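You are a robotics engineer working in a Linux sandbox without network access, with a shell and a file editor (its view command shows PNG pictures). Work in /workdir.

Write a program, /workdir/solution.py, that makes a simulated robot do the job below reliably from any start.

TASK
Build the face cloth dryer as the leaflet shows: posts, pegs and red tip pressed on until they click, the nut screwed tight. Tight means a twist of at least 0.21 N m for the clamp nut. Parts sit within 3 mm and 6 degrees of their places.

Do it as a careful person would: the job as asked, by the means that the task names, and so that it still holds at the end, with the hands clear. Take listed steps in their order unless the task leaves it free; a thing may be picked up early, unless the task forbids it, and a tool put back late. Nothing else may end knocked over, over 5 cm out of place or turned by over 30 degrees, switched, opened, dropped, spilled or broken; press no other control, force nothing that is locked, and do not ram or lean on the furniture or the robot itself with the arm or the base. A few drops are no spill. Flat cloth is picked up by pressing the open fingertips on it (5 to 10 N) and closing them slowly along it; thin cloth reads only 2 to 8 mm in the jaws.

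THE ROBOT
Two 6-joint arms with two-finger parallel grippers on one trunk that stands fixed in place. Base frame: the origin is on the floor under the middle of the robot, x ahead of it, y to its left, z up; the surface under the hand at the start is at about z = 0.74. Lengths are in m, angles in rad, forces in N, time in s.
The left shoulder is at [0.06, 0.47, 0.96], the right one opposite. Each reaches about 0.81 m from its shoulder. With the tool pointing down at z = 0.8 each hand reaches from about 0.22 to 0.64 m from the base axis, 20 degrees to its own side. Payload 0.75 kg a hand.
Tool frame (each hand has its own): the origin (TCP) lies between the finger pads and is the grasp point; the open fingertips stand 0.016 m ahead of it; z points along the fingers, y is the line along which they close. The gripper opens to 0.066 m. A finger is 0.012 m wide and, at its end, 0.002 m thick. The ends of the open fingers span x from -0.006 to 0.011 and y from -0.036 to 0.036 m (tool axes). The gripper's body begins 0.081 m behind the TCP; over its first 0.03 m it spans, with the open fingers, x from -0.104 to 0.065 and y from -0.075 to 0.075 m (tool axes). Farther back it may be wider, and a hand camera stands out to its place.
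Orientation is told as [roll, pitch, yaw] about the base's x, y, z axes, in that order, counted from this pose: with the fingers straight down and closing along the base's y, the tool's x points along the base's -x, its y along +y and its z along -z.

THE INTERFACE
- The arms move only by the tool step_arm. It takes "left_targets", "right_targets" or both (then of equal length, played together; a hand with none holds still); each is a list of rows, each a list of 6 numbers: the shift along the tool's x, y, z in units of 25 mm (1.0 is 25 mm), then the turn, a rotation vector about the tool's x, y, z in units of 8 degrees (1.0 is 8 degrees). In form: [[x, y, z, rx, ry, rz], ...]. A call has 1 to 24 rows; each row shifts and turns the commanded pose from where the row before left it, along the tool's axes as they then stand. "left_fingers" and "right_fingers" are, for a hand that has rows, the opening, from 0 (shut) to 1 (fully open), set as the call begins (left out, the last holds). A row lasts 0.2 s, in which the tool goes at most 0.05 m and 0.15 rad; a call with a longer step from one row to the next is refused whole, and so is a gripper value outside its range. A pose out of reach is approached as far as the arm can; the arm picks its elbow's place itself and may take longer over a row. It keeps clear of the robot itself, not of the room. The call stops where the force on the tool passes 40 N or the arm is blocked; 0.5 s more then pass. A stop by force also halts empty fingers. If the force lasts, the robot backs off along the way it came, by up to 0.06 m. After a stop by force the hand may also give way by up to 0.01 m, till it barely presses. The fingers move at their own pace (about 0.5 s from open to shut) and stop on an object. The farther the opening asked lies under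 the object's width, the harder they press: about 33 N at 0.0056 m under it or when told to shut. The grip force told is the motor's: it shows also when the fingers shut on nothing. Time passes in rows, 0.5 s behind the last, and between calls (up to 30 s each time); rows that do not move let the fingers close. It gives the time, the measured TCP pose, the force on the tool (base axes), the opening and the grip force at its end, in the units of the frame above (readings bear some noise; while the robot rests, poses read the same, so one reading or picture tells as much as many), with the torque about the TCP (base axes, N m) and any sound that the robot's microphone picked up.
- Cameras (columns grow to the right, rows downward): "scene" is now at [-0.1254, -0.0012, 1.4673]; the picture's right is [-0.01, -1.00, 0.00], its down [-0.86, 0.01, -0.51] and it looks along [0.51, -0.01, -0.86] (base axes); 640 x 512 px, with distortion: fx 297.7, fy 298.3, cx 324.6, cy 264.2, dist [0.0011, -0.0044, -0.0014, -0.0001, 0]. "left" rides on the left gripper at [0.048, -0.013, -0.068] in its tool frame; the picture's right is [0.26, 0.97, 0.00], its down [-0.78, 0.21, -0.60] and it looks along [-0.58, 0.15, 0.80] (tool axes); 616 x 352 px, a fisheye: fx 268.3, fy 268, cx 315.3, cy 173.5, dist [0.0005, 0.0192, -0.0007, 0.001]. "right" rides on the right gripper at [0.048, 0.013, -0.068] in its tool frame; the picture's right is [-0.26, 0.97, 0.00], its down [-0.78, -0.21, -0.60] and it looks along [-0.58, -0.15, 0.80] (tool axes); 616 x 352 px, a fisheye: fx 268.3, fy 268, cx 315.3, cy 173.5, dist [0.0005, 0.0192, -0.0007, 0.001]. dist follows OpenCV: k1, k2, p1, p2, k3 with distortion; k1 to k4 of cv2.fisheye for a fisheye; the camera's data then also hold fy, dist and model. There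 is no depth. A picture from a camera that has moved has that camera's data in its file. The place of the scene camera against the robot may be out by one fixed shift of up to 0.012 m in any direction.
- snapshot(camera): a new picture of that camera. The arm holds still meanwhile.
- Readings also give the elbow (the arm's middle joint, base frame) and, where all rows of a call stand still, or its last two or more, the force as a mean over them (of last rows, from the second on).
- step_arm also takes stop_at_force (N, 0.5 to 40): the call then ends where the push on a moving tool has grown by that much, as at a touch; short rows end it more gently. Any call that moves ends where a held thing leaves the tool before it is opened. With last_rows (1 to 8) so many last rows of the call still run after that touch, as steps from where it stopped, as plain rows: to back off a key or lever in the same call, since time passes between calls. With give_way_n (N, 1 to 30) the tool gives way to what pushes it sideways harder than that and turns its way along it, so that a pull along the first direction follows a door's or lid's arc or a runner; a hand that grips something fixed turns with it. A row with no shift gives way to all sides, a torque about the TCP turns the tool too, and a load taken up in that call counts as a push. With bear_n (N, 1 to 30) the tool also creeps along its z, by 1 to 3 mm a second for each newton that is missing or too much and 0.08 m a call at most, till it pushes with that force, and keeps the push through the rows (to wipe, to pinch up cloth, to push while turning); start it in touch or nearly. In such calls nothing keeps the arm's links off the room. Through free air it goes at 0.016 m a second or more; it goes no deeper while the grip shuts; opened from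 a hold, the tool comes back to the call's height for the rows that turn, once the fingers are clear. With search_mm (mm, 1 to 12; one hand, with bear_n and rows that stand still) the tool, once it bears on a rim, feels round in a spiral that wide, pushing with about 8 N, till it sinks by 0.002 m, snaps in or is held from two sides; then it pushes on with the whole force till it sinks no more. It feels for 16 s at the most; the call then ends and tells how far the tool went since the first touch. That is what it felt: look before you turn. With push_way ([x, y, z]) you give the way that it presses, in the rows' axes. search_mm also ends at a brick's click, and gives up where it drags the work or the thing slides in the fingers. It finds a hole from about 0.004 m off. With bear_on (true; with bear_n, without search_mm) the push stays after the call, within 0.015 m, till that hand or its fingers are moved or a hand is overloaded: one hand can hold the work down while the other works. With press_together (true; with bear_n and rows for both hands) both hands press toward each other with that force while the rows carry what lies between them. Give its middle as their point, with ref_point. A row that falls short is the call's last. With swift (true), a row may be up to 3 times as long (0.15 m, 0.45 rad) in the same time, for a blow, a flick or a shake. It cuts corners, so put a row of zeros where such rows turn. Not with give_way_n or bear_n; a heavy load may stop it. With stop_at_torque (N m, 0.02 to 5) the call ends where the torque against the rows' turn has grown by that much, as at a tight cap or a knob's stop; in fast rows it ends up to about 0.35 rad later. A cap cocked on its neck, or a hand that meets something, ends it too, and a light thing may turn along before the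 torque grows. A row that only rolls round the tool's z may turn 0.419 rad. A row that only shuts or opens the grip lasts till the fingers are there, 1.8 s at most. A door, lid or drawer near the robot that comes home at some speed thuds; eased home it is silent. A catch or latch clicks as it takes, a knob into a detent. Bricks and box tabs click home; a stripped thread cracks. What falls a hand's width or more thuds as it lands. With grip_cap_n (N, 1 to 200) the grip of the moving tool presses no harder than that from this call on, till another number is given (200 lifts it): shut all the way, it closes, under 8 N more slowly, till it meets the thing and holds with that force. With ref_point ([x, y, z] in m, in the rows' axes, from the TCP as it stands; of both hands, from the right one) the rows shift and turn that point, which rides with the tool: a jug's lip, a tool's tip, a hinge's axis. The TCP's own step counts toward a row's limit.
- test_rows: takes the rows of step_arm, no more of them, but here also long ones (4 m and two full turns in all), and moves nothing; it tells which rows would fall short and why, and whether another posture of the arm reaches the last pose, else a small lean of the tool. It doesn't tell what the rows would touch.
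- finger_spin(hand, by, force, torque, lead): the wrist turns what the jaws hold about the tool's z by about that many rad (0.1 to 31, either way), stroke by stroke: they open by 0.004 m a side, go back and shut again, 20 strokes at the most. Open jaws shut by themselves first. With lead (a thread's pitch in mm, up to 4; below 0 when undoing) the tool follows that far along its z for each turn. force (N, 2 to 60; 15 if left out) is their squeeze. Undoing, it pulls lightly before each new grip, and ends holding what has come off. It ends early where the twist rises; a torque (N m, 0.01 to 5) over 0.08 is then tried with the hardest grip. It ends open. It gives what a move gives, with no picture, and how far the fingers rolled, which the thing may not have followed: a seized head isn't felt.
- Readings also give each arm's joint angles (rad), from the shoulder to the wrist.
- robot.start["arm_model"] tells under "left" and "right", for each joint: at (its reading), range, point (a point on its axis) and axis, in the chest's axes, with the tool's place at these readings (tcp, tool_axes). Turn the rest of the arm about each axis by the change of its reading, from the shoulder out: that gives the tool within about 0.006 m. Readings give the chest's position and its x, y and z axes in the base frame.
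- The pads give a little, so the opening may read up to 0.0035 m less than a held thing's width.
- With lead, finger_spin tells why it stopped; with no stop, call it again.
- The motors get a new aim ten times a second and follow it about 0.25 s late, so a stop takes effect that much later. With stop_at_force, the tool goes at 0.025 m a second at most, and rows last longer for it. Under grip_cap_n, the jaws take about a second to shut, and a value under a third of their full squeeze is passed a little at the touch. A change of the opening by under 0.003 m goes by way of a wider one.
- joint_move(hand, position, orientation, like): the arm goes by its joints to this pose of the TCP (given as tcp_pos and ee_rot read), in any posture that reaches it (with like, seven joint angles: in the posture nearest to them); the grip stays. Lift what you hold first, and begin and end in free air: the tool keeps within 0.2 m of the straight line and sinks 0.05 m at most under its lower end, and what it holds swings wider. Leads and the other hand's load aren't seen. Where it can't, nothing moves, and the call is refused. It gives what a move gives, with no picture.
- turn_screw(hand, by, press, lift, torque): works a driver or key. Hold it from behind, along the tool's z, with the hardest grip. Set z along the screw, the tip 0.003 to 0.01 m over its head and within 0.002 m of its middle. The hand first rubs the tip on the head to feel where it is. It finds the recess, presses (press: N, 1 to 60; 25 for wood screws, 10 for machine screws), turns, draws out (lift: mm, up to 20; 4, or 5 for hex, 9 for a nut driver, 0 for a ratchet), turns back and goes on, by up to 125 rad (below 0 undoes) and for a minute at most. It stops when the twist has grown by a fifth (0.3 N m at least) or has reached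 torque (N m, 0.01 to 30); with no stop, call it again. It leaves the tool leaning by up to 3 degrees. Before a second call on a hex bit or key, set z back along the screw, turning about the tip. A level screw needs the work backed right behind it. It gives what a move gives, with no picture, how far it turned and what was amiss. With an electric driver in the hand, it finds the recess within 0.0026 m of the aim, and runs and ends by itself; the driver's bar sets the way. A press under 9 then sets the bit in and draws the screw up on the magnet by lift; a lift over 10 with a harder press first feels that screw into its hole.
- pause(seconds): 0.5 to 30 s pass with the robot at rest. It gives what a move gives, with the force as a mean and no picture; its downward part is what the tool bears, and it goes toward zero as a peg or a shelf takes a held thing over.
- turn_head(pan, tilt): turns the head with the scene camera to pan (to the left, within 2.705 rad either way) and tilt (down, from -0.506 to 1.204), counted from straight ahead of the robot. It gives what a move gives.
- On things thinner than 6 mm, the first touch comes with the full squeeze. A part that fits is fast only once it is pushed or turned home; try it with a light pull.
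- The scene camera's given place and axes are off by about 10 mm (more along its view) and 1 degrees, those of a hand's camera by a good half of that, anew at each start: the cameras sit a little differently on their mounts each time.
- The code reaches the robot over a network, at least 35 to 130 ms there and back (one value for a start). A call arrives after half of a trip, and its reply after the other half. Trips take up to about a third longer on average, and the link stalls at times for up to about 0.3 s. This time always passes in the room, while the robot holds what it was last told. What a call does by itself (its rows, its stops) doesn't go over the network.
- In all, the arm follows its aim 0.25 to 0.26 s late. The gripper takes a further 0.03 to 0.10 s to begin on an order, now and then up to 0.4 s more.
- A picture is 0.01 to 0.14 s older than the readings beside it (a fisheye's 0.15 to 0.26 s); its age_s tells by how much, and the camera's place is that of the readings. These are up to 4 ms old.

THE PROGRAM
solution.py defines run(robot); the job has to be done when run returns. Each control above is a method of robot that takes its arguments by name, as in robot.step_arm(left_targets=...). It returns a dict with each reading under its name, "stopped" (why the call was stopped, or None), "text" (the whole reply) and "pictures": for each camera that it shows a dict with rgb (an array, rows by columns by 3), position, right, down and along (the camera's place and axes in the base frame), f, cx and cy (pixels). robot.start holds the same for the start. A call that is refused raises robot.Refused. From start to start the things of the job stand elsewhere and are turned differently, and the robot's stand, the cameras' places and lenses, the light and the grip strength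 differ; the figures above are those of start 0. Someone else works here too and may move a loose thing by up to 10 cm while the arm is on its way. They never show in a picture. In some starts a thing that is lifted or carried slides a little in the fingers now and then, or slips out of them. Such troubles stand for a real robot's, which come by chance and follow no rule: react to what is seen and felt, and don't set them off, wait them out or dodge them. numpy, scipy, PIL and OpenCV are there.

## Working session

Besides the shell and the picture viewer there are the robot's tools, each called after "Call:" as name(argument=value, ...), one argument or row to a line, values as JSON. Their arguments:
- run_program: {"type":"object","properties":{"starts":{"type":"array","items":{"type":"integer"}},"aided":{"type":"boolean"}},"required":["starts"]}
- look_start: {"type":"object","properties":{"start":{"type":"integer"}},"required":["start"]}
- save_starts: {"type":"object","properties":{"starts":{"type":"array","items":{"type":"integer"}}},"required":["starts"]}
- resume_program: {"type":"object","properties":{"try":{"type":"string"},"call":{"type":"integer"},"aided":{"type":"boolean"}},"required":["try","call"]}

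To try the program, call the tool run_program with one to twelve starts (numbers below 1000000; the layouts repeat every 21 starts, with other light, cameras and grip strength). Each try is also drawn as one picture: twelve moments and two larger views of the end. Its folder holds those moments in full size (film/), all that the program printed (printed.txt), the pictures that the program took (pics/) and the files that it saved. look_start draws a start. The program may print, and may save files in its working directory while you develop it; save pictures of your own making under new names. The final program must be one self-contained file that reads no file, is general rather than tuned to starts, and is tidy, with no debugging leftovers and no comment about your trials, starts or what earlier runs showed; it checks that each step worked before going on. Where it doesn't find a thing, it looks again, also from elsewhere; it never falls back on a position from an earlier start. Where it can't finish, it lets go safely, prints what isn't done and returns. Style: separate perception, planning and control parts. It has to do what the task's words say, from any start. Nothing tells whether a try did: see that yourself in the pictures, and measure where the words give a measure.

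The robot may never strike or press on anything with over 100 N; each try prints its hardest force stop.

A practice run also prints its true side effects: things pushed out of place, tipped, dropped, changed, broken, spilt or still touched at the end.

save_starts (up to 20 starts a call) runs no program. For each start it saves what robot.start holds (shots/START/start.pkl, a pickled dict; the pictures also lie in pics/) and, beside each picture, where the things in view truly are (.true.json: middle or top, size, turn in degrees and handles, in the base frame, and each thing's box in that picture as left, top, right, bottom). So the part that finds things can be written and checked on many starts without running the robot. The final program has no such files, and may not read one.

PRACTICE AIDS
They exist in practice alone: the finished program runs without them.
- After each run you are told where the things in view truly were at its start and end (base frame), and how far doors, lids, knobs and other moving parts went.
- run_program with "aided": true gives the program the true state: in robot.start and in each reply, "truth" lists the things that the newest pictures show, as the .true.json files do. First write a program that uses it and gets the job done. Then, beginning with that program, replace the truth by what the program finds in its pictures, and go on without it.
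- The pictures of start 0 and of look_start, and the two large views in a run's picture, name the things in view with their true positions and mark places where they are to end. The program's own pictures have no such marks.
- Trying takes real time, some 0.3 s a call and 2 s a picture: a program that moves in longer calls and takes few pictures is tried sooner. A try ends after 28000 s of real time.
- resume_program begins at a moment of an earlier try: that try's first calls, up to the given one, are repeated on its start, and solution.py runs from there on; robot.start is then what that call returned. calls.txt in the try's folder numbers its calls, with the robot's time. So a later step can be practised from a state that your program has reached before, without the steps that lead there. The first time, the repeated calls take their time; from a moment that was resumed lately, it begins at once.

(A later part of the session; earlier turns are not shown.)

```bash
cd /workdir; ls -la . src dev runs; wc -l src/*
```

```text
.:
total 44
drwxr-xr-x  9 agent agent 4096 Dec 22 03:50 .
drwxr-xr-x 22 root  root  4096 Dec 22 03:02 ..
drwxr-xr-x  3 agent agent 4096 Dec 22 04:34 dev
drwxr-xr-x  2 agent agent 4096 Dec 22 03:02 pics
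drwxr-xr-x 16 agent agent 4096 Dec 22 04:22 runs
drwxr-xr-x 22 agent agent 4096 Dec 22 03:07 shots
-rw-r--r--  1 agent agent  227 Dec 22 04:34 solution.py
drwxr-xr-x  2 agent agent 4096 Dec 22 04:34 src
drwxr-xr-x  3 agent agent 4096 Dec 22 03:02 start0
drwxr-xr-x  2 agent agent 4096 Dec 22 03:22 v

dev:
total 684
drwxr-xr-x 3 agent agent   4096 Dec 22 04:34 .
drwxr-xr-x 9 agent agent   4096 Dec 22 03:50 ..
drwxr-xr-x 2 agent agent   4096 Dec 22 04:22 __pycache__
-rw-r--r-- 1 agent agent   2615 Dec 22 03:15 arm0.py
-rw-r--r-- 1 agent agent 177168 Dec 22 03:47 cal0.pkl
-rw-r--r-- 1 agent agent 177092 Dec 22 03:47 cal21.pkl
-rw-r--r-- 1 agent agent 176947 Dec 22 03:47 cal42.pkl
-rw-r--r-- 1 agent agent   4573 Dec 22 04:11 core.py
-rw-r--r-- 1 agent agent   6108 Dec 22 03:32 fit0.py
-rw-r--r-- 1 agent agent   3621 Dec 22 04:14 found0.pkl
-rw-r--r-- 1 agent agent   2926 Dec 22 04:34 harness.py
-rw-r--r-- 1 agent agent   1171 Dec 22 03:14 kin0.py
-rw-r--r-- 1 agent agent   1480 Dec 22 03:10 lib0.py
-rw-r--r-- 1 agent agent    549 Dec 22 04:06 rig0.pkl
-rw-r--r-- 1 agent agent    549 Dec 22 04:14 rig0b.pkl
-rw-r--r-- 1 agent agent   3769 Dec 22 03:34 shapes0.py
-rw-r--r-- 1 agent agent   1162 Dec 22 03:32 t1.py
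-rw-r--r-- 1 agent agent   1300 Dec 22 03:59 t10.py
-rw-r--r-- 1 agent agent    956 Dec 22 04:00 t11.py
-rw-r--r-- 1 agent agent   1486 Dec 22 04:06 t12.py
-rw-r--r-- 1 agent agent   1964 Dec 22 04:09 t13.py
-rw-r--r-- 1 agent agent   1096 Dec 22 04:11 t14.py
-rw-r--r-- 1 agent agent   2001 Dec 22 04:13 t15.py
-rw-r--r-- 1 agent agent    809 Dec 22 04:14 t16.py
-rw-r--r-- 1 agent agent   1324 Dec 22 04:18 t17.py
-rw-r--r-- 1 agent agent   1727 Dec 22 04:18 t18.py
-rw-r--r-- 1 agent agent    784 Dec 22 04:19 t19.py
-rw-r--r-- 1 agent agent    745 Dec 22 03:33 t2.py
-rw-r--r-- 1 agent agent    651 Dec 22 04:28 t20.py
-rw-r--r-- 1 agent agent    848 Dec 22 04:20 t21.py
-rw-r--r-- 1 agent agent    831 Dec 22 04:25 t22.py
-rw-r--r-- 1 agent agent   1907 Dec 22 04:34 t23.py
-rw-r--r-- 1 agent agent   2236 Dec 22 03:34 t3.py
-rw-r--r-- 1 agent agent    981 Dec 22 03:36 t4.py
-rw-r--r-- 1 agent agent   1478 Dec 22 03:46 t5.py
-rw-r--r-- 1 agent agent   1661 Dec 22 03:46 t6.py
-rw-r--r-- 1 agent agent    822 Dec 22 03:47 t7.py
-rw-r--r-- 1 agent agent   2071 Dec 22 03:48 t8.py
-rw-r--r-- 1 agent agent    832 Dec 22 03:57 t9.py
-rw-r--r-- 1 agent agent   1050 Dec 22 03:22 view.py

runs:
total 64
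drwxr-xr-x 16 agent agent 4096 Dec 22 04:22 .
drwxr-xr-x  9 agent agent 4096 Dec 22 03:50 ..
drwxr-xr-x  3 agent agent 4096 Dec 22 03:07 002_start1
drwxr-xr-x  4 agent agent 4096 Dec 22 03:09 003_start0
drwxr-xr-x  4 agent agent 4096 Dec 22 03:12 004_start0
drwxr-xr-x  4 agent agent 4096 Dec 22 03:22 005_start0
drwxr-xr-x  4 agent agent 4096 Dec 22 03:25 006_start0
drwxr-xr-x  4 agent agent 4096 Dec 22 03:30 007_start0
drwxr-xr-x  4 agent agent 4096 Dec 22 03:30 007_start1
drwxr-xr-x  4 agent agent 4096 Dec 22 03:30 007_start2
drwxr-xr-x  4 agent agent 4096 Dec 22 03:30 007_start3
drwxr-xr-x  4 agent agent 4096 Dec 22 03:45 008_start0
drwxr-xr-x  4 agent agent 4096 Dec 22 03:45 008_start21
drwxr-xr-x  4 agent agent 4096 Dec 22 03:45 008_start42
drwxr-xr-x  4 agent agent 4096 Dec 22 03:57 009_start0
drwxr-xr-x  4 agent agent 4096 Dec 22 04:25 010_start0

src:
total 148
drwxr-xr-x 2 agent agent  4096 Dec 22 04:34 .
drwxr-xr-x 9 agent agent  4096 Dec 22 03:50 ..
-rw-r--r-- 1 agent agent 14159 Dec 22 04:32 a_geometry.py
-rw-r--r-- 1 agent agent  3412 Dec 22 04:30 b_kinematics.py
-rw-r--r-- 1 agent agent  5775 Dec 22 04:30 c_shapes.py
-rw-r--r-- 1 agent agent 18797 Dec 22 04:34 d_vision.py
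-rw-r--r-- 1 agent agent 12925 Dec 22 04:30 e_search.py
-rw-r--r-- 1 agent agent  9197 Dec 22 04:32 f_clearance.py
-rw-r--r-- 1 agent agent  5749 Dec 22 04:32 g_parts.py
-rw-r--r-- 1 agent agent 17872 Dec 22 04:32 h_planner.py
-rw-r--r-- 1 agent agent  9955 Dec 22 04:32 i_control.py
-rw-r--r-- 1 agent agent  7964 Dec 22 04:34 j_scout.py
-rw-r--r-- 1 agent agent 16256 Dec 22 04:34 k_task.py
   343 src/a_geometry.py
    72 src/b_kinematics.py
   173 src/c_shapes.py
   364 src/d_vision.py
   238 src/e_search.py
   182 src/f_clearance.py
   114 src/g_parts.py
   305 src/h_planner.py
   209 src/i_control.py
   149 src/j_scout.py
   308 src/k_task.py
  2457 total
```

```bash
cd /workdir; cat src/a_*.py src/b_*.py src/c_*.py
```

```text
from functools import cached_property
from itertools import product

import cv2
import numpy as np
from scipy.linalg import block_diag
from scipy.ndimage import binary_dilation
from scipy.sparse.csgraph import dijkstra
from scipy.spatial import ConvexHull, cKDTree
from scipy.spatial.transform import Rotation
from scipy.stats import theilslopes

MM = 1e-3
DEG = np.pi / 180
EX, EY, EZ = np.eye(3)


# ======================================================================
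# Geometry: rigid frames are 4 x 4 matrices
# ======================================================================

def unit(v):
    v = np.asarray(v, float)
    return v / np.maximum(np.linalg.norm(v, axis=-1, keepdims=True), 1e-12)


def rot(vector):
    """The rotation matrix of a rotation vector."""
    return cv2.Rodrigues(np.asarray(vector, float))[0]


def rotvec(R):
    """The rotation vector of a rotation matrix."""
    axis = np.array([R[2, 1] - R[1, 2], R[0, 2] - R[2, 0], R[1, 0] - R[0, 1]]) / 2
    sine, cosine = np.linalg.norm(axis), (np.trace(R) - 1) / 2
    if sine < 1e-6:
        return axis if cosine > 0 else cv2.Rodrigues(np.ascontiguousarray(R))[0].ravel()
    return axis / sine * np.arctan2(sine, cosine)


def rx(a):
    c, s = np.cos(a), np.sin(a)
    return np.array([[1, 0, 0], [0, c, -s], [0, s, c]])


def ry(a):
    c, s = np.cos(a), np.sin(a)
    return np.array([[c, 0, s], [0, 1, 0], [-s, 0, c]])


def rz(a):
    c, s = np.cos(a), np.sin(a)
    return np.array([[c, -s, 0], [s, c, 0], [0, 0, 1]])


def frame(R=None, p=None):
    T = np.eye(4)
    if R is not None:
        T[:3, :3] = R
    if p is not None:
        T[:3, 3] = p
    return T


def shift(x=0.0, y=0.0, z=0.0):
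    return frame(p=(x, y, z))


def inv(T):
    return frame(T[:3, :3].T, -T[:3, :3].T @ T[:3, 3])


def apply(T, points):
    return np.asarray(points) @ T[:3, :3].T + T[:3, 3]


def apply_each(frames, point):
    return frames[:, :3, :3] @ point + frames[:, :3, 3]


def nudge(T, twist):
    """T shifted by twist[:3] and turned about its own origin by twist[3:], in outer axes."""
    return frame(rot(twist[3:]) @ T[:3, :3], T[:3, 3] + twist[:3])


def offset(A, B):
    """The twist that nudges B onto A."""
    return np.concatenate([A[:3, 3] - B[:3, 3], rotvec(A[:3, :3] @ B[:3, :3].T)])


def raised(T, height):
    return shift(z=height) @ T


def wrap(angle, period=2 * np.pi):
    return (angle + period / 2) % period - period / 2


def heading(v):
    return np.arctan2(v[1], v[0])


def angle_between(a, b):
    return np.arccos(np.clip(unit(a) @ unit(b), -1, 1))


def turn_onto(a, b):
    """The least rotation that takes direction a onto direction b."""
    axis = np.cross(a, b)
    if np.linalg.norm(axis) < 1e-9:
        axis = np.cross(a, np.eye(3)[np.argmin(np.abs(a))])
    return rot(unit(axis) * angle_between(a, b))


def regular(corners, radius, phase=0.0):
    a = phase + 2 * np.pi * np.arange(corners) / corners
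    return radius * np.stack([np.cos(a), np.sin(a)], 1)


def hexagon(across_flats):
    """A hexagon with a flat facing +x."""
    return regular(6, across_flats / np.sqrt(3), np.pi / 6)


def rectangle(x0, x1, y0, y1):
    return np.array([[x0, y0], [x1, y0], [x1, y1], [x0, y1]], float)


def thinned(points, spacing):
    """The points in their order, without those that lie too near an earlier one."""
    tree, free = cKDTree(points), np.ones(len(points), bool)
    kept = []
    for i in range(len(points)):
        if free[i]:
            kept.append(i)
            free[tree.query_ball_point(points[i], spacing)] = False
    return points[kept]


class Shape:
    """A rigid body as convex solids and as samples along its edges. It is built in mm."""

    def __init__(self, spacing=1.5, symmetry=1):
        """symmetry: how many turns about its z look alike; 0 for a round thing."""
        self.spacing, self.symmetry = spacing, symmetry
        self.corners = []
        self.planes = []
        self._samples = []

    def _add(self, at, centre, tangent, first, second, fillet, kind):
        """kind: 0 an edge between two faces, 1 a hole's rim, 2 and 3 the flanks of a cylinder."""
        centre = np.atleast_2d(centre)
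        R = at[:3, :3]
        columns = [apply(at, centre) * MM]
        columns += [np.broadcast_to(v, centre.shape) @ R.T for v in (tangent, first, second)]
        columns += [np.full((len(centre), 1), value) for value in (fillet * MM, kind)]
        self._samples.append(np.hstack(columns))

    def _count(self, length):
        return max(2, int(round(length / self.spacing)))

    def edge(self, a, b, first, second, fillet=0.0, kind=0, at=np.eye(4)):
        a, b, first, second = np.array(a, float), np.array(b, float), unit(first), unit(second)
        n = self._count(np.linalg.norm(b - a))
        along = (np.arange(n)[:, None] + 0.75) / (n + 0.5)
        inward = fillet * (first + second) / (1 + first @ second)
        self._add(at, a + along * (b - a) - inward, unit(b - a), first, second, fillet, kind)

    def solid(self, corners, at=np.eye(4)):
        corners = apply(at, corners) * MM
        self.corners.append(corners)
        self.planes.append(np.unique(ConvexHull(corners).equations.round(7), axis=0))

    def prism(self, polygon, z0, z1, fillet=0.0, rims=(-1, 1), at=np.eye(4)):
        """An upright prism over a convex anticlockwise polygon."""
        ahead = np.roll(polygon, -1, 0)
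        normals = unit(np.c_[(ahead - polygon)[:, ::-1] * [1, -1], np.zeros(len(polygon))])
        for i, (a, b) in enumerate(zip(polygon, ahead)):
            self.edge([*a, z0], [*a, z1], normals[i - 1], normals[i], fillet, at=at)
            for way in rims:
                z = z1 if way > 0 else z0
                self.edge([*a, z], [*b, z], way * EZ, normals[i], fillet, at=at)
        self.solid([[*p, z] for p in polygon for z in (z0, z1)], at)

    def loft(self, sections, at=np.eye(4)):
        """A tapering bar through level rectangles (z, x0, x1, y0, y1), from the top down."""
        rings = [np.c_[rectangle(*section[1:]), np.full(4, section[0])] for section in sections]
        sides = np.array([-EY, EX, EY, -EX])
        for a, b in zip(rings, rings[1:]):
            faces = unit(np.cross(np.roll(a, -1, 0) - a, b - a))
            faces *= np.sign((faces * sides).sum(1, keepdims=True))
            for i in range(4):
                self.edge(a[i], b[i], faces[i - 1], faces[i], at=at)
                if a is rings[0]:
                    self.edge(a[i], a[(i + 1) % 4], EZ, faces[i], at=at)
                if b is rings[-1] and len(rings) > 2:
                    self.edge(b[i], b[(i + 1) % 4], -EZ, faces[i], at=at)
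            self.solid(np.vstack([a, b]), at)

    def block(self, x0, x1, y0, y1, z0, z1):
        self.solid([[*p, z] for p in rectangle(x0, x1, y0, y1) for z in (z0, z1)])

    def circle(self, radius, z, way, fillet=0.0, hole=False, at=np.eye(4)):
        n = max(12, self._count(2 * np.pi * radius))
        out = np.c_[regular(n, 1.0), np.zeros(n)]
        centre = out * (radius - fillet) + EZ * (z - way * fillet)
        self._add(at, centre, np.cross(EZ, out), way * EZ, -out if hole else out, fillet, int(hole))

    def cylinder(self, radius, z0, z1, fillet=0.0, rims=(-1, 1), filled=True, at=np.eye(4)):
        for way in rims:
            self.circle(radius, z1 if way > 0 else z0, way, fillet, at=at)
        n = self._count(z1 - z0)
        axis = EZ * (z0 + (z1 - z0) * (np.arange(n)[:, None] + 0.75) / (n + 0.5))
        for kind in (2, 3):
            self._add(at, axis, EZ, EX, EX, radius, kind)
        if filled:
            ring = regular(16 if radius < 20 else 28, radius)
            self.solid([[*p, z] for p in ring for z in (z0, z1)], at)

    def opening(self, polygon, z, way=1, at=np.eye(4)):
        """The rim of a polygonal hole in a level face."""
        for a, b in zip(polygon, np.roll(polygon, -1, 0)):
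            self.edge([*a, z], [*b, z], way * EZ, [a[1] - b[1], b[0] - a[0], 0], kind=1, at=at)

    def done(self):
        rows = np.vstack(self._samples)
        self.centre, self.tangent, self.first, self.second = (rows[:, i:i + 3] for i in (0, 3, 6, 9))
        self.fillet, self.kind = rows[:, 12], rows[:, 13].astype(int)
        every = np.vstack(self.corners)
        self.low, self.high = every.min(0), every.max(0)
        self.middle = (self.low + self.high) / 2
        self.radius = np.linalg.norm(every - self.middle, axis=1).max()
        self.all_planes = np.vstack(self.planes)
        self.starts = np.cumsum([0] + [len(p) for p in self.planes[:-1]])
        return self

    def skins(self, spacing):
        """For each solid, points about this far apart all over its surface."""
        skins = []
        for corners, planes in zip(self.corners, self.planes):
            points = []
            for a, b, c in corners[ConvexHull(corners).simplices]:
                n = int(max(np.linalg.norm([b - a, c - b, a - c], axis=1)) / spacing * 2) + 1
                u, v = np.array([(i, j) for i in range(n + 1) for j in range(n + 1 - i)]).T / n
                points.append(a + u[:, None] * (b - a) + v[:, None] * (c - a))
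            points = np.vstack(points)
            on_faces = (points @ planes[:, :3].T + planes[:, 3] > -1e-6).sum(1)
            skins.append(thinned(points[np.argsort(-on_faces, kind="stable")], 0.8 * spacing))
        return skins

    @cached_property
    def coarse_skins(self):
        return self.skins(max(3 * MM, self.radius / 7))

    @cached_property
    def probes(self):
        """Points just inside the shape and points well outside it, counted from its middle."""
        rng = np.random.default_rng(0)
        inner = []
        for skin in self.skins(max(2 * MM, self.radius / 20)):
            towards = skin.mean(0) - skin
            skin = skin + unit(towards) * np.minimum(1.5 * MM, np.linalg.norm(towards, axis=1, keepdims=True))
            inner.append(skin[rng.permutation(len(skin))[:max(2, int(2.5 * len(skin) ** 0.5 / len(self.corners) ** 0.3))]])
        gap = 3.5 * MM + self.radius / 20
        around = rng.uniform(self.low - 2 * gap, self.high + 2 * gap, (4000, 3))
        shell = around[np.abs(self.distance(around) - gap) < 1 * MM][:40]
        return np.vstack(inner) - self.middle, shell - self.middle

    @cached_property
    def rests(self):
        """Rotations in which it may rest: upright first, then on the widest faces of its hull."""
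        hull = ConvexHull(np.vstack(self.corners))
        a, b, c = hull.points[hull.simplices].transpose(1, 0, 2)
        downs = [-EZ]
        for i in np.argsort(-np.linalg.norm(np.cross(b - a, c - a), axis=1)):
            if len(downs) < 8 and all(angle_between(hull.equations[i, :3], down) > 0.45 for down in downs):
                downs.append(hull.equations[i, :3])
        return np.array([turn_onto(down, -EZ) for down in downs])

    @cached_property
    def turn_scale(self):
        """For each axis, the turn that moves the far corners by one metre."""
        half = (self.high - self.low) / 2
        return 1 / np.sqrt((half ** 2).sum() - half ** 2)

    @cached_property
    def least_shadow(self):
        x, y, z = np.sort(self.high - self.low)
        return min(x * y, ConvexHull(np.vstack(self.corners)).volume / z * 2)

    @cached_property
    def copies(self):
        """The turns about its z that leave it looking the same."""
        count = self.symmetry or 24
        return np.array([frame(rz(2 * np.pi * k / count)) for k in range(count)])

    @cached_property
    def lookalikes(self):
        """Changes of pose that hardly change the outline, but do change the edges."""
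        if self.symmetry:
            if self.symmetry > 1:
                return [frame(rz(k * np.pi / 9)) for k in range(3)]
            if np.argmax(self.high - self.low) == 0:
                return [shift(z=5 * MM) @ frame(rx(a)) @ shift(z=-5 * MM) for a in (0, -0.7, 0.7)]
        return [np.eye(4)]

    def differs(self, A, B):
        """Whether two poses put the shape in clearly different places."""
        if np.linalg.norm(apply(A, self.middle) - apply(B, self.middle)) > 5 * MM:
            return True
        return (np.linalg.norm(offset(A, B)[3:]) if self.symmetry == 1 else angle_between(A[:3, 2], B[:3, 2])) > 0.4

    def hides(self, points, eye, margin=-0.25 * MM):
        """Which points the solids, grown by the margin, hide from the eye."""
        normals, depth = self.all_planes[:, :3], self.all_planes[:, 3] - margin
        at_point, at_eye = points @ normals.T + depth, normals @ eye + depth
        slope = at_eye - at_point
        crossing = -at_point / np.where(np.abs(slope) < 1e-12, 1e-12, slope)
        enter = np.maximum.reduceat(np.where(slope < 0, crossing, 0.0), self.starts, axis=1)
        leave = np.minimum.reduceat(np.where(slope >= 0, crossing, 1.0), self.starts, axis=1)
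        return (np.maximum(enter, 0) < np.minimum(leave, 1)).any(1)

    def distance(self, points):
        """A lower bound of each point's distance from the solids; below 0 inside."""
        result = np.full(len(points), np.inf)
        for planes in self.planes:
            np.minimum(result, (planes[:, :3] @ points.T + planes[:, 3:]).max(0), out=result)
        return result

    def edges_from(self, eye):
        """All samples as seen from the eye: points, outward ways, and which are seen, on the outline."""
        sight = unit(eye - self.centre)
        faces_a = np.einsum("ij,ij->i", self.first, sight)
        faces_b = np.einsum("ij,ij->i", self.second, sight)
        across = unit(np.cross(self.tangent, sight))
        between = unit(self.first + self.second)
        flank, rim = self.kind >= 2, self.kind == 1
        side = np.where(flank, 5 - 2 * self.kind, np.sign(np.einsum("ij,ij->i", across, between)))
        outline = flank | ((faces_a > 0) != (faces_b > 0))
        seen = np.where(rim, faces_a > 0.08, flank | (faces_a > 0) | (faces_b > 0))
        outward = np.where((outline & ~rim)[:, None], across * side[:, None], between)
        points = self.centre + outward * self.fillet[:, None]
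        return points, np.where(rim[:, None], self.second, outward), seen, outline & ~rim


# ======================================================================
# Kinematics of one arm
# ======================================================================

def _turns(axis, angles):
    """Rotations about a coordinate axis (1 is y, 2 is z), one for each angle."""
    i, j = ((2, 0), (0, 1))[axis - 1]
    R = np.zeros((len(angles), 3, 3))
    R[:, axis, axis] = 1
    R[:, i, i] = R[:, j, j] = np.cos(angles)
    R[:, j, i] = np.sin(angles)
    R[:, i, j] = -R[:, j, i]
    return R


class Chain:
    """Waist, shoulder, elbow, forearm roll, wrist pitch and wrist roll."""

    UPPER = np.array([0.05955, 0.0, 0.3])
    FORE, HAND = 0.2997, 0.1995
    LOW = np.array([-3.05, -1.81, 0.035, -3.05, -1.83, -3.05])
    HIGH = np.array([3.05, 1.22, 3.10, 3.05, 2.19, 3.05])

    def __init__(self, shoulder):
        self.shoulder = np.array(shoulder, float)

    def links(self, q):
        """Elbows, wrists and tool frames for rows of joint angles."""
        q = np.atleast_2d(q)
        R = _turns(2, q[:, 0]) @ _turns(1, q[:, 1])
        elbow = self.shoulder + R @ self.UPPER
        R = R @ _turns(1, q[:, 2])
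        wrist = elbow + R[:, :, 2] * self.FORE
        T = np.tile(np.eye(4), (len(q), 1, 1))
        T[:, :3, :3] = R @ _turns(2, q[:, 3]) @ _turns(1, q[:, 4]) @ _turns(2, q[:, 5])
        T[:, :3, 3] = wrist + T[:, :3, 2] * self.HAND
        return elbow, wrist, T

    def tool(self, q):
        return self.links(q)[2][0]

    def jacobian(self, q):
        """How the tool's twist, in base axes, follows the joints."""
        elbow, wrist, T = (x[0] for x in self.links(q))
        side, fore = rz(q[0])[:, 1], unit(wrist - elbow)
        axes = np.array([EZ, side, side, fore, rot(fore * q[3]) @ side, T[:3, 2]])
        pivots = np.array([self.shoulder, self.shoulder, elbow, wrist, wrist, wrist])
        return np.vstack([np.cross(axes, T[:3, 3] - pivots).T, axes.T])

    def solve(self, T):
        """Both wrist postures for each tool frame, (n, 2, 6); not a number where out of reach."""
        T = np.reshape(T, (-1, 4, 4))
        way = T[:, :3, 3] - T[:, :3, 2] * self.HAND - self.shoulder
        upper, crook = np.linalg.norm(self.UPPER), np.arctan2(self.UPPER[0], self.UPPER[2])
        cosine = ((way ** 2).sum(1) - upper ** 2 - self.FORE ** 2) / (2 * upper * self.FORE)
        bend = np.where(np.abs(cosine) < 1, np.arccos(np.clip(cosine, -1, 1)), np.nan)
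        waist = np.arctan2(way[:, 1], way[:, 0])
        lean = np.arctan2(np.hypot(way[:, 0], way[:, 1]), way[:, 2]) - crook
        lean = lean - np.arctan2(self.FORE * np.sin(bend), upper + self.FORE * np.cos(bend))
        M = (_turns(2, waist) @ _turns(1, lean + bend + crook)).transpose(0, 2, 1) @ T[:, :3, :3]
        postures = [[waist, lean, bend + crook, np.arctan2(s * M[:, 1, 2], s * M[:, 0, 2]),
                     s * np.arccos(np.clip(M[:, 2, 2], -1, 1)), np.arctan2(s * M[:, 2, 1], -s * M[:, 2, 0])]
                    for s in (1, -1)]
        return np.array(postures).transpose(2, 0, 1)

    def nearest(self, T, q):
        """For each tool frame the posture nearest to its q, unwrapped; limits are not heeded."""
        steps = wrap(self.solve(T) - np.reshape(q, (-1, 1, 6)))
        first = np.abs(steps[:, 0]).sum(1, keepdims=True) <= np.abs(steps[:, 1]).sum(1, keepdims=True)
        return (q + np.where(first, steps[:, 0], steps[:, 1])).reshape(np.shape(T)[:-2] + (6,))


# ======================================================================
# Shapes of the parts, of their trays and of the gripper (in mm)
# ======================================================================

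def foot_shape(thick=10, boss=14.7, hole=13.5):
    s = Shape(1.5, symmetry=6)
    s.cylinder(boss, thick, 36, 0.3)
    s.opening(hexagon(hole), 36)
    s.spacing = 4
    s.cylinder(85, 0, thick, 0.5)
    return s.done()


def dish_shape(wall=2.7, floor=5.9, collar=20.3, hole=15.4):
    s = Shape(2, symmetry=0)
    s.cylinder(collar, floor, 18)
    s.circle(hole, 18, 1, hole=True)
    s.spacing = 4
    s.cylinder(70, 0, 18, filled=False)
    s.circle(70 - wall, 18, 1, hole=True)
    s.solid([[*p, z] for p in regular(28, 70) for z in (0, floor)])
    ring = regular(20, 1.0)
    for a, b in zip(ring, np.roll(ring, -1, 0)):
        s.solid([[*(p * r), z] for p in (a, b) for r in (70.9 - wall, 70) for z in (0, 18)])
    return s.done()


def coupler_shape(flange=4.5, body=13.4, hole=13.4):
    s = Shape(1.2, symmetry=6)
    s.cylinder(18, 0, flange, 0.4)
    s.cylinder(body, flange, 38, 0.4)
    s.opening(hexagon(hole), 38)
    return s.done()


def hub_shape(face=20, boss=14, hole=14.4, out=28.1, long=11.35, wide=10.35):
    s = Shape(1.5, symmetry=6)
    s.cylinder(boss, face, 36)
    s.opening(hexagon(hole), 36)
    for k in range(6):
        s.opening(rectangle(out - long / 2, out + long / 2, -wide / 2, wide / 2), face, at=frame(rz(k * np.pi / 3)))
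    s.spacing = 2.5
    s.cylinder(42, 0, face)
    return s.done()


def cover_shape(disc=2.5, cap=18.2, hole=4.3):
    s = Shape(1.5, symmetry=0)
    s.cylinder(cap, disc, 16)
    s.circle(hole, 16, 1, hole=True)
    s.spacing = 2.5
    s.cylinder(40, 0, disc)
    return s.done()


def nut_shape(r=15.7, h=12, hole=3.7):
    s = Shape(1.2, symmetry=0)
    s.cylinder(r, 0, h)
    s.circle(hole, h, 1, hole=True)
    return s.done()


def tip_shape(r=8.5, h=15.7):
    s = Shape(1.0, symmetry=0)
    s.cylinder(r, 0, h, 0.6)
    return s.done()


def arm_shape(h=9.9, w=8.6, tw=9.6, tl=11.1, td=15.7, pr=3.2, ph=10.7, px=94.4, end=100., start=5.5, f=0.5):
    s = Shape(1.2)
    s.prism(rectangle(-tl / 2, tl / 2, -tw / 2, tw / 2), -td, 0, f, rims=(-1,))
    s.cylinder(pr, h, h + ph, 0.5, rims=(1,), at=shift(px))
    s.spacing = 2.5
    s.prism(rectangle(-start, end, -w / 2, w / 2), 0, h, f)
    return s.done()


def peg_shape(xb=15.95, top=28, L=63.6, w=10.4, jo=4.45, ji=0.2, to=7.7, ti=5.0, mi=1.7, mo=6.15, ch=13.9, r=7.45, f=0.3):
    s = Shape(1.3)
    s.cylinder(r, 0, ch, f)
    s.circle(3.3, 0, -1, hole=True)
    s.block(6, xb - 4, -3, 3, 2, ch - 2)
    s.spacing = 1.8
    for side in (1, -1):
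        sections = ((top, ti, to), (top - L / 2, mi, mo), (top - L, ji, jo))
        s.loft([(z, *sorted([side * a, side * b]), -w / 2, w / 2) for z, a, b in sections], at=shift(xb))
    return s.done()


def short_post_shape(lb=17, lt=16, af=13, body=19, f=0.5):
    s = Shape(1.5, symmetry=6)
    s.prism(hexagon(af), 0, lb, f, rims=(-1,))
    s.prism(hexagon(af), 133 - lt, 133, f, rims=(1,))
    s.spacing = 2.5
    s.prism(hexagon(body), lb, 133 - lt, f)
    return s.done()


def threaded_post_shape(lb=17, zh=94.4, zt=126.4, af=14, r=4, body=19, f=0.5):
    s = Shape(1.5, symmetry=6)
    s.prism(hexagon(13), 0, lb, f, rims=(-1,))
    s.prism(hexagon(af), zh, zt, f, rims=(1,))
    s.cylinder(r, zt, 162, 0.5, rims=(1,))
    s.spacing = 2.5
    s.prism(hexagon(body), lb, zh, f)
    return s.done()


def rack_shape():
    s = Shape(3)
    for k in range(6):
        for y in (0, -186):
            s.prism(rectangle(-9.85, 9.85, -9.85, 9.85), 0, 15, at=shift(52 * k, y))
            s.opening(rectangle(-5.7, 5.7, -5.7, 5.7), 15, at=shift(52 * k, y))
        s.prism(rectangle(-7.8, 7.8, -2.8, 2.8), 0, 15, at=shift(52 * k, -85))
    s.spacing = 5
    s.prism(rectangle(-29, 288, -243.8, 23.9), -8, 0)
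    return s.done()


def board_shape(x0=114, x1=205, y0=234.3, y1=34.8, half=11.8, high=15):
    s = Shape(3)
    for y in (0, -60):
        s.prism(rectangle(-half, half, -half, half), 0, high, at=shift(0, y))
    s.spacing = 5
    s.prism(rectangle(-x0, x1, -y0, y1), -8, 0)
    return s.done()


def leaflet_shape(half=210.5, high=260, ridge=148, deep=175):
    """A card folded like a tent, with the middle of its front's lower edge at the origin."""
    s = Shape(6)
    s.prism(np.array([[0, 0], [deep, 0], [ridge, high]]), -half, half, at=frame(rx(np.pi / 2)))
    return s.done()


def slab_shape(*bounds):
    s = Shape(10)
    s.prism(rectangle(*bounds[:4]), *bounds[4:])
    return s.done()


def palm_shape():
    """All of the gripper behind the fingers: rail, camera, body and motor."""
    s = Shape(10)
    s.prism(rectangle(-30, 22, -77, 77), -100, -73)
    s.block(20, 62, -23, 23, -93, -68)
    s.block(-40, 30, -32, 32, -200, -100)
    s.block(-115, -36, -24, 24, -142, -95)
    return s.done()


def finger_shape(zt=16.6, a0=-1.6, a1=8.3, a2=0.07, a3=1.4, d0=-19.2, d1=17.6, d2=5, d3=22.8):
    """The finger on the tool's +y side, with its tip's inner face at y = 0."""
    s = Shape(1.0)
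    s.loft([(zt, a0, a1, a2, a3), (-31, d0, d1, d2, d3)])
    s.solid([[x, y, z] for z, xs, ys in ((-31, (-19.3, 17), (5, 22.8)), (-55, (-28, 20), (7, 29)),
                                         (-73, (-25, 20), (5, 32))) for x in xs for y in ys])
    bump = np.vstack([regular(12, 10.0) + [19, -48], [[17, -30]]])
    s.solid([[x, y, z] for x, z in bump for y in (6, 23 if z > -35 else 27.5)])
    return s.done()


FINGER = finger_shape()
FINGER_SKINS = FINGER.skins(3 * MM)
PALM = palm_shape()
LINK = slab_shape(-40, 40, -40, 40, -30, 330)


def finger_frames(opening):
    return shift(y=opening / 2), shift(y=-opening / 2) @ np.diag([1.0, -1, 1, 1])
```

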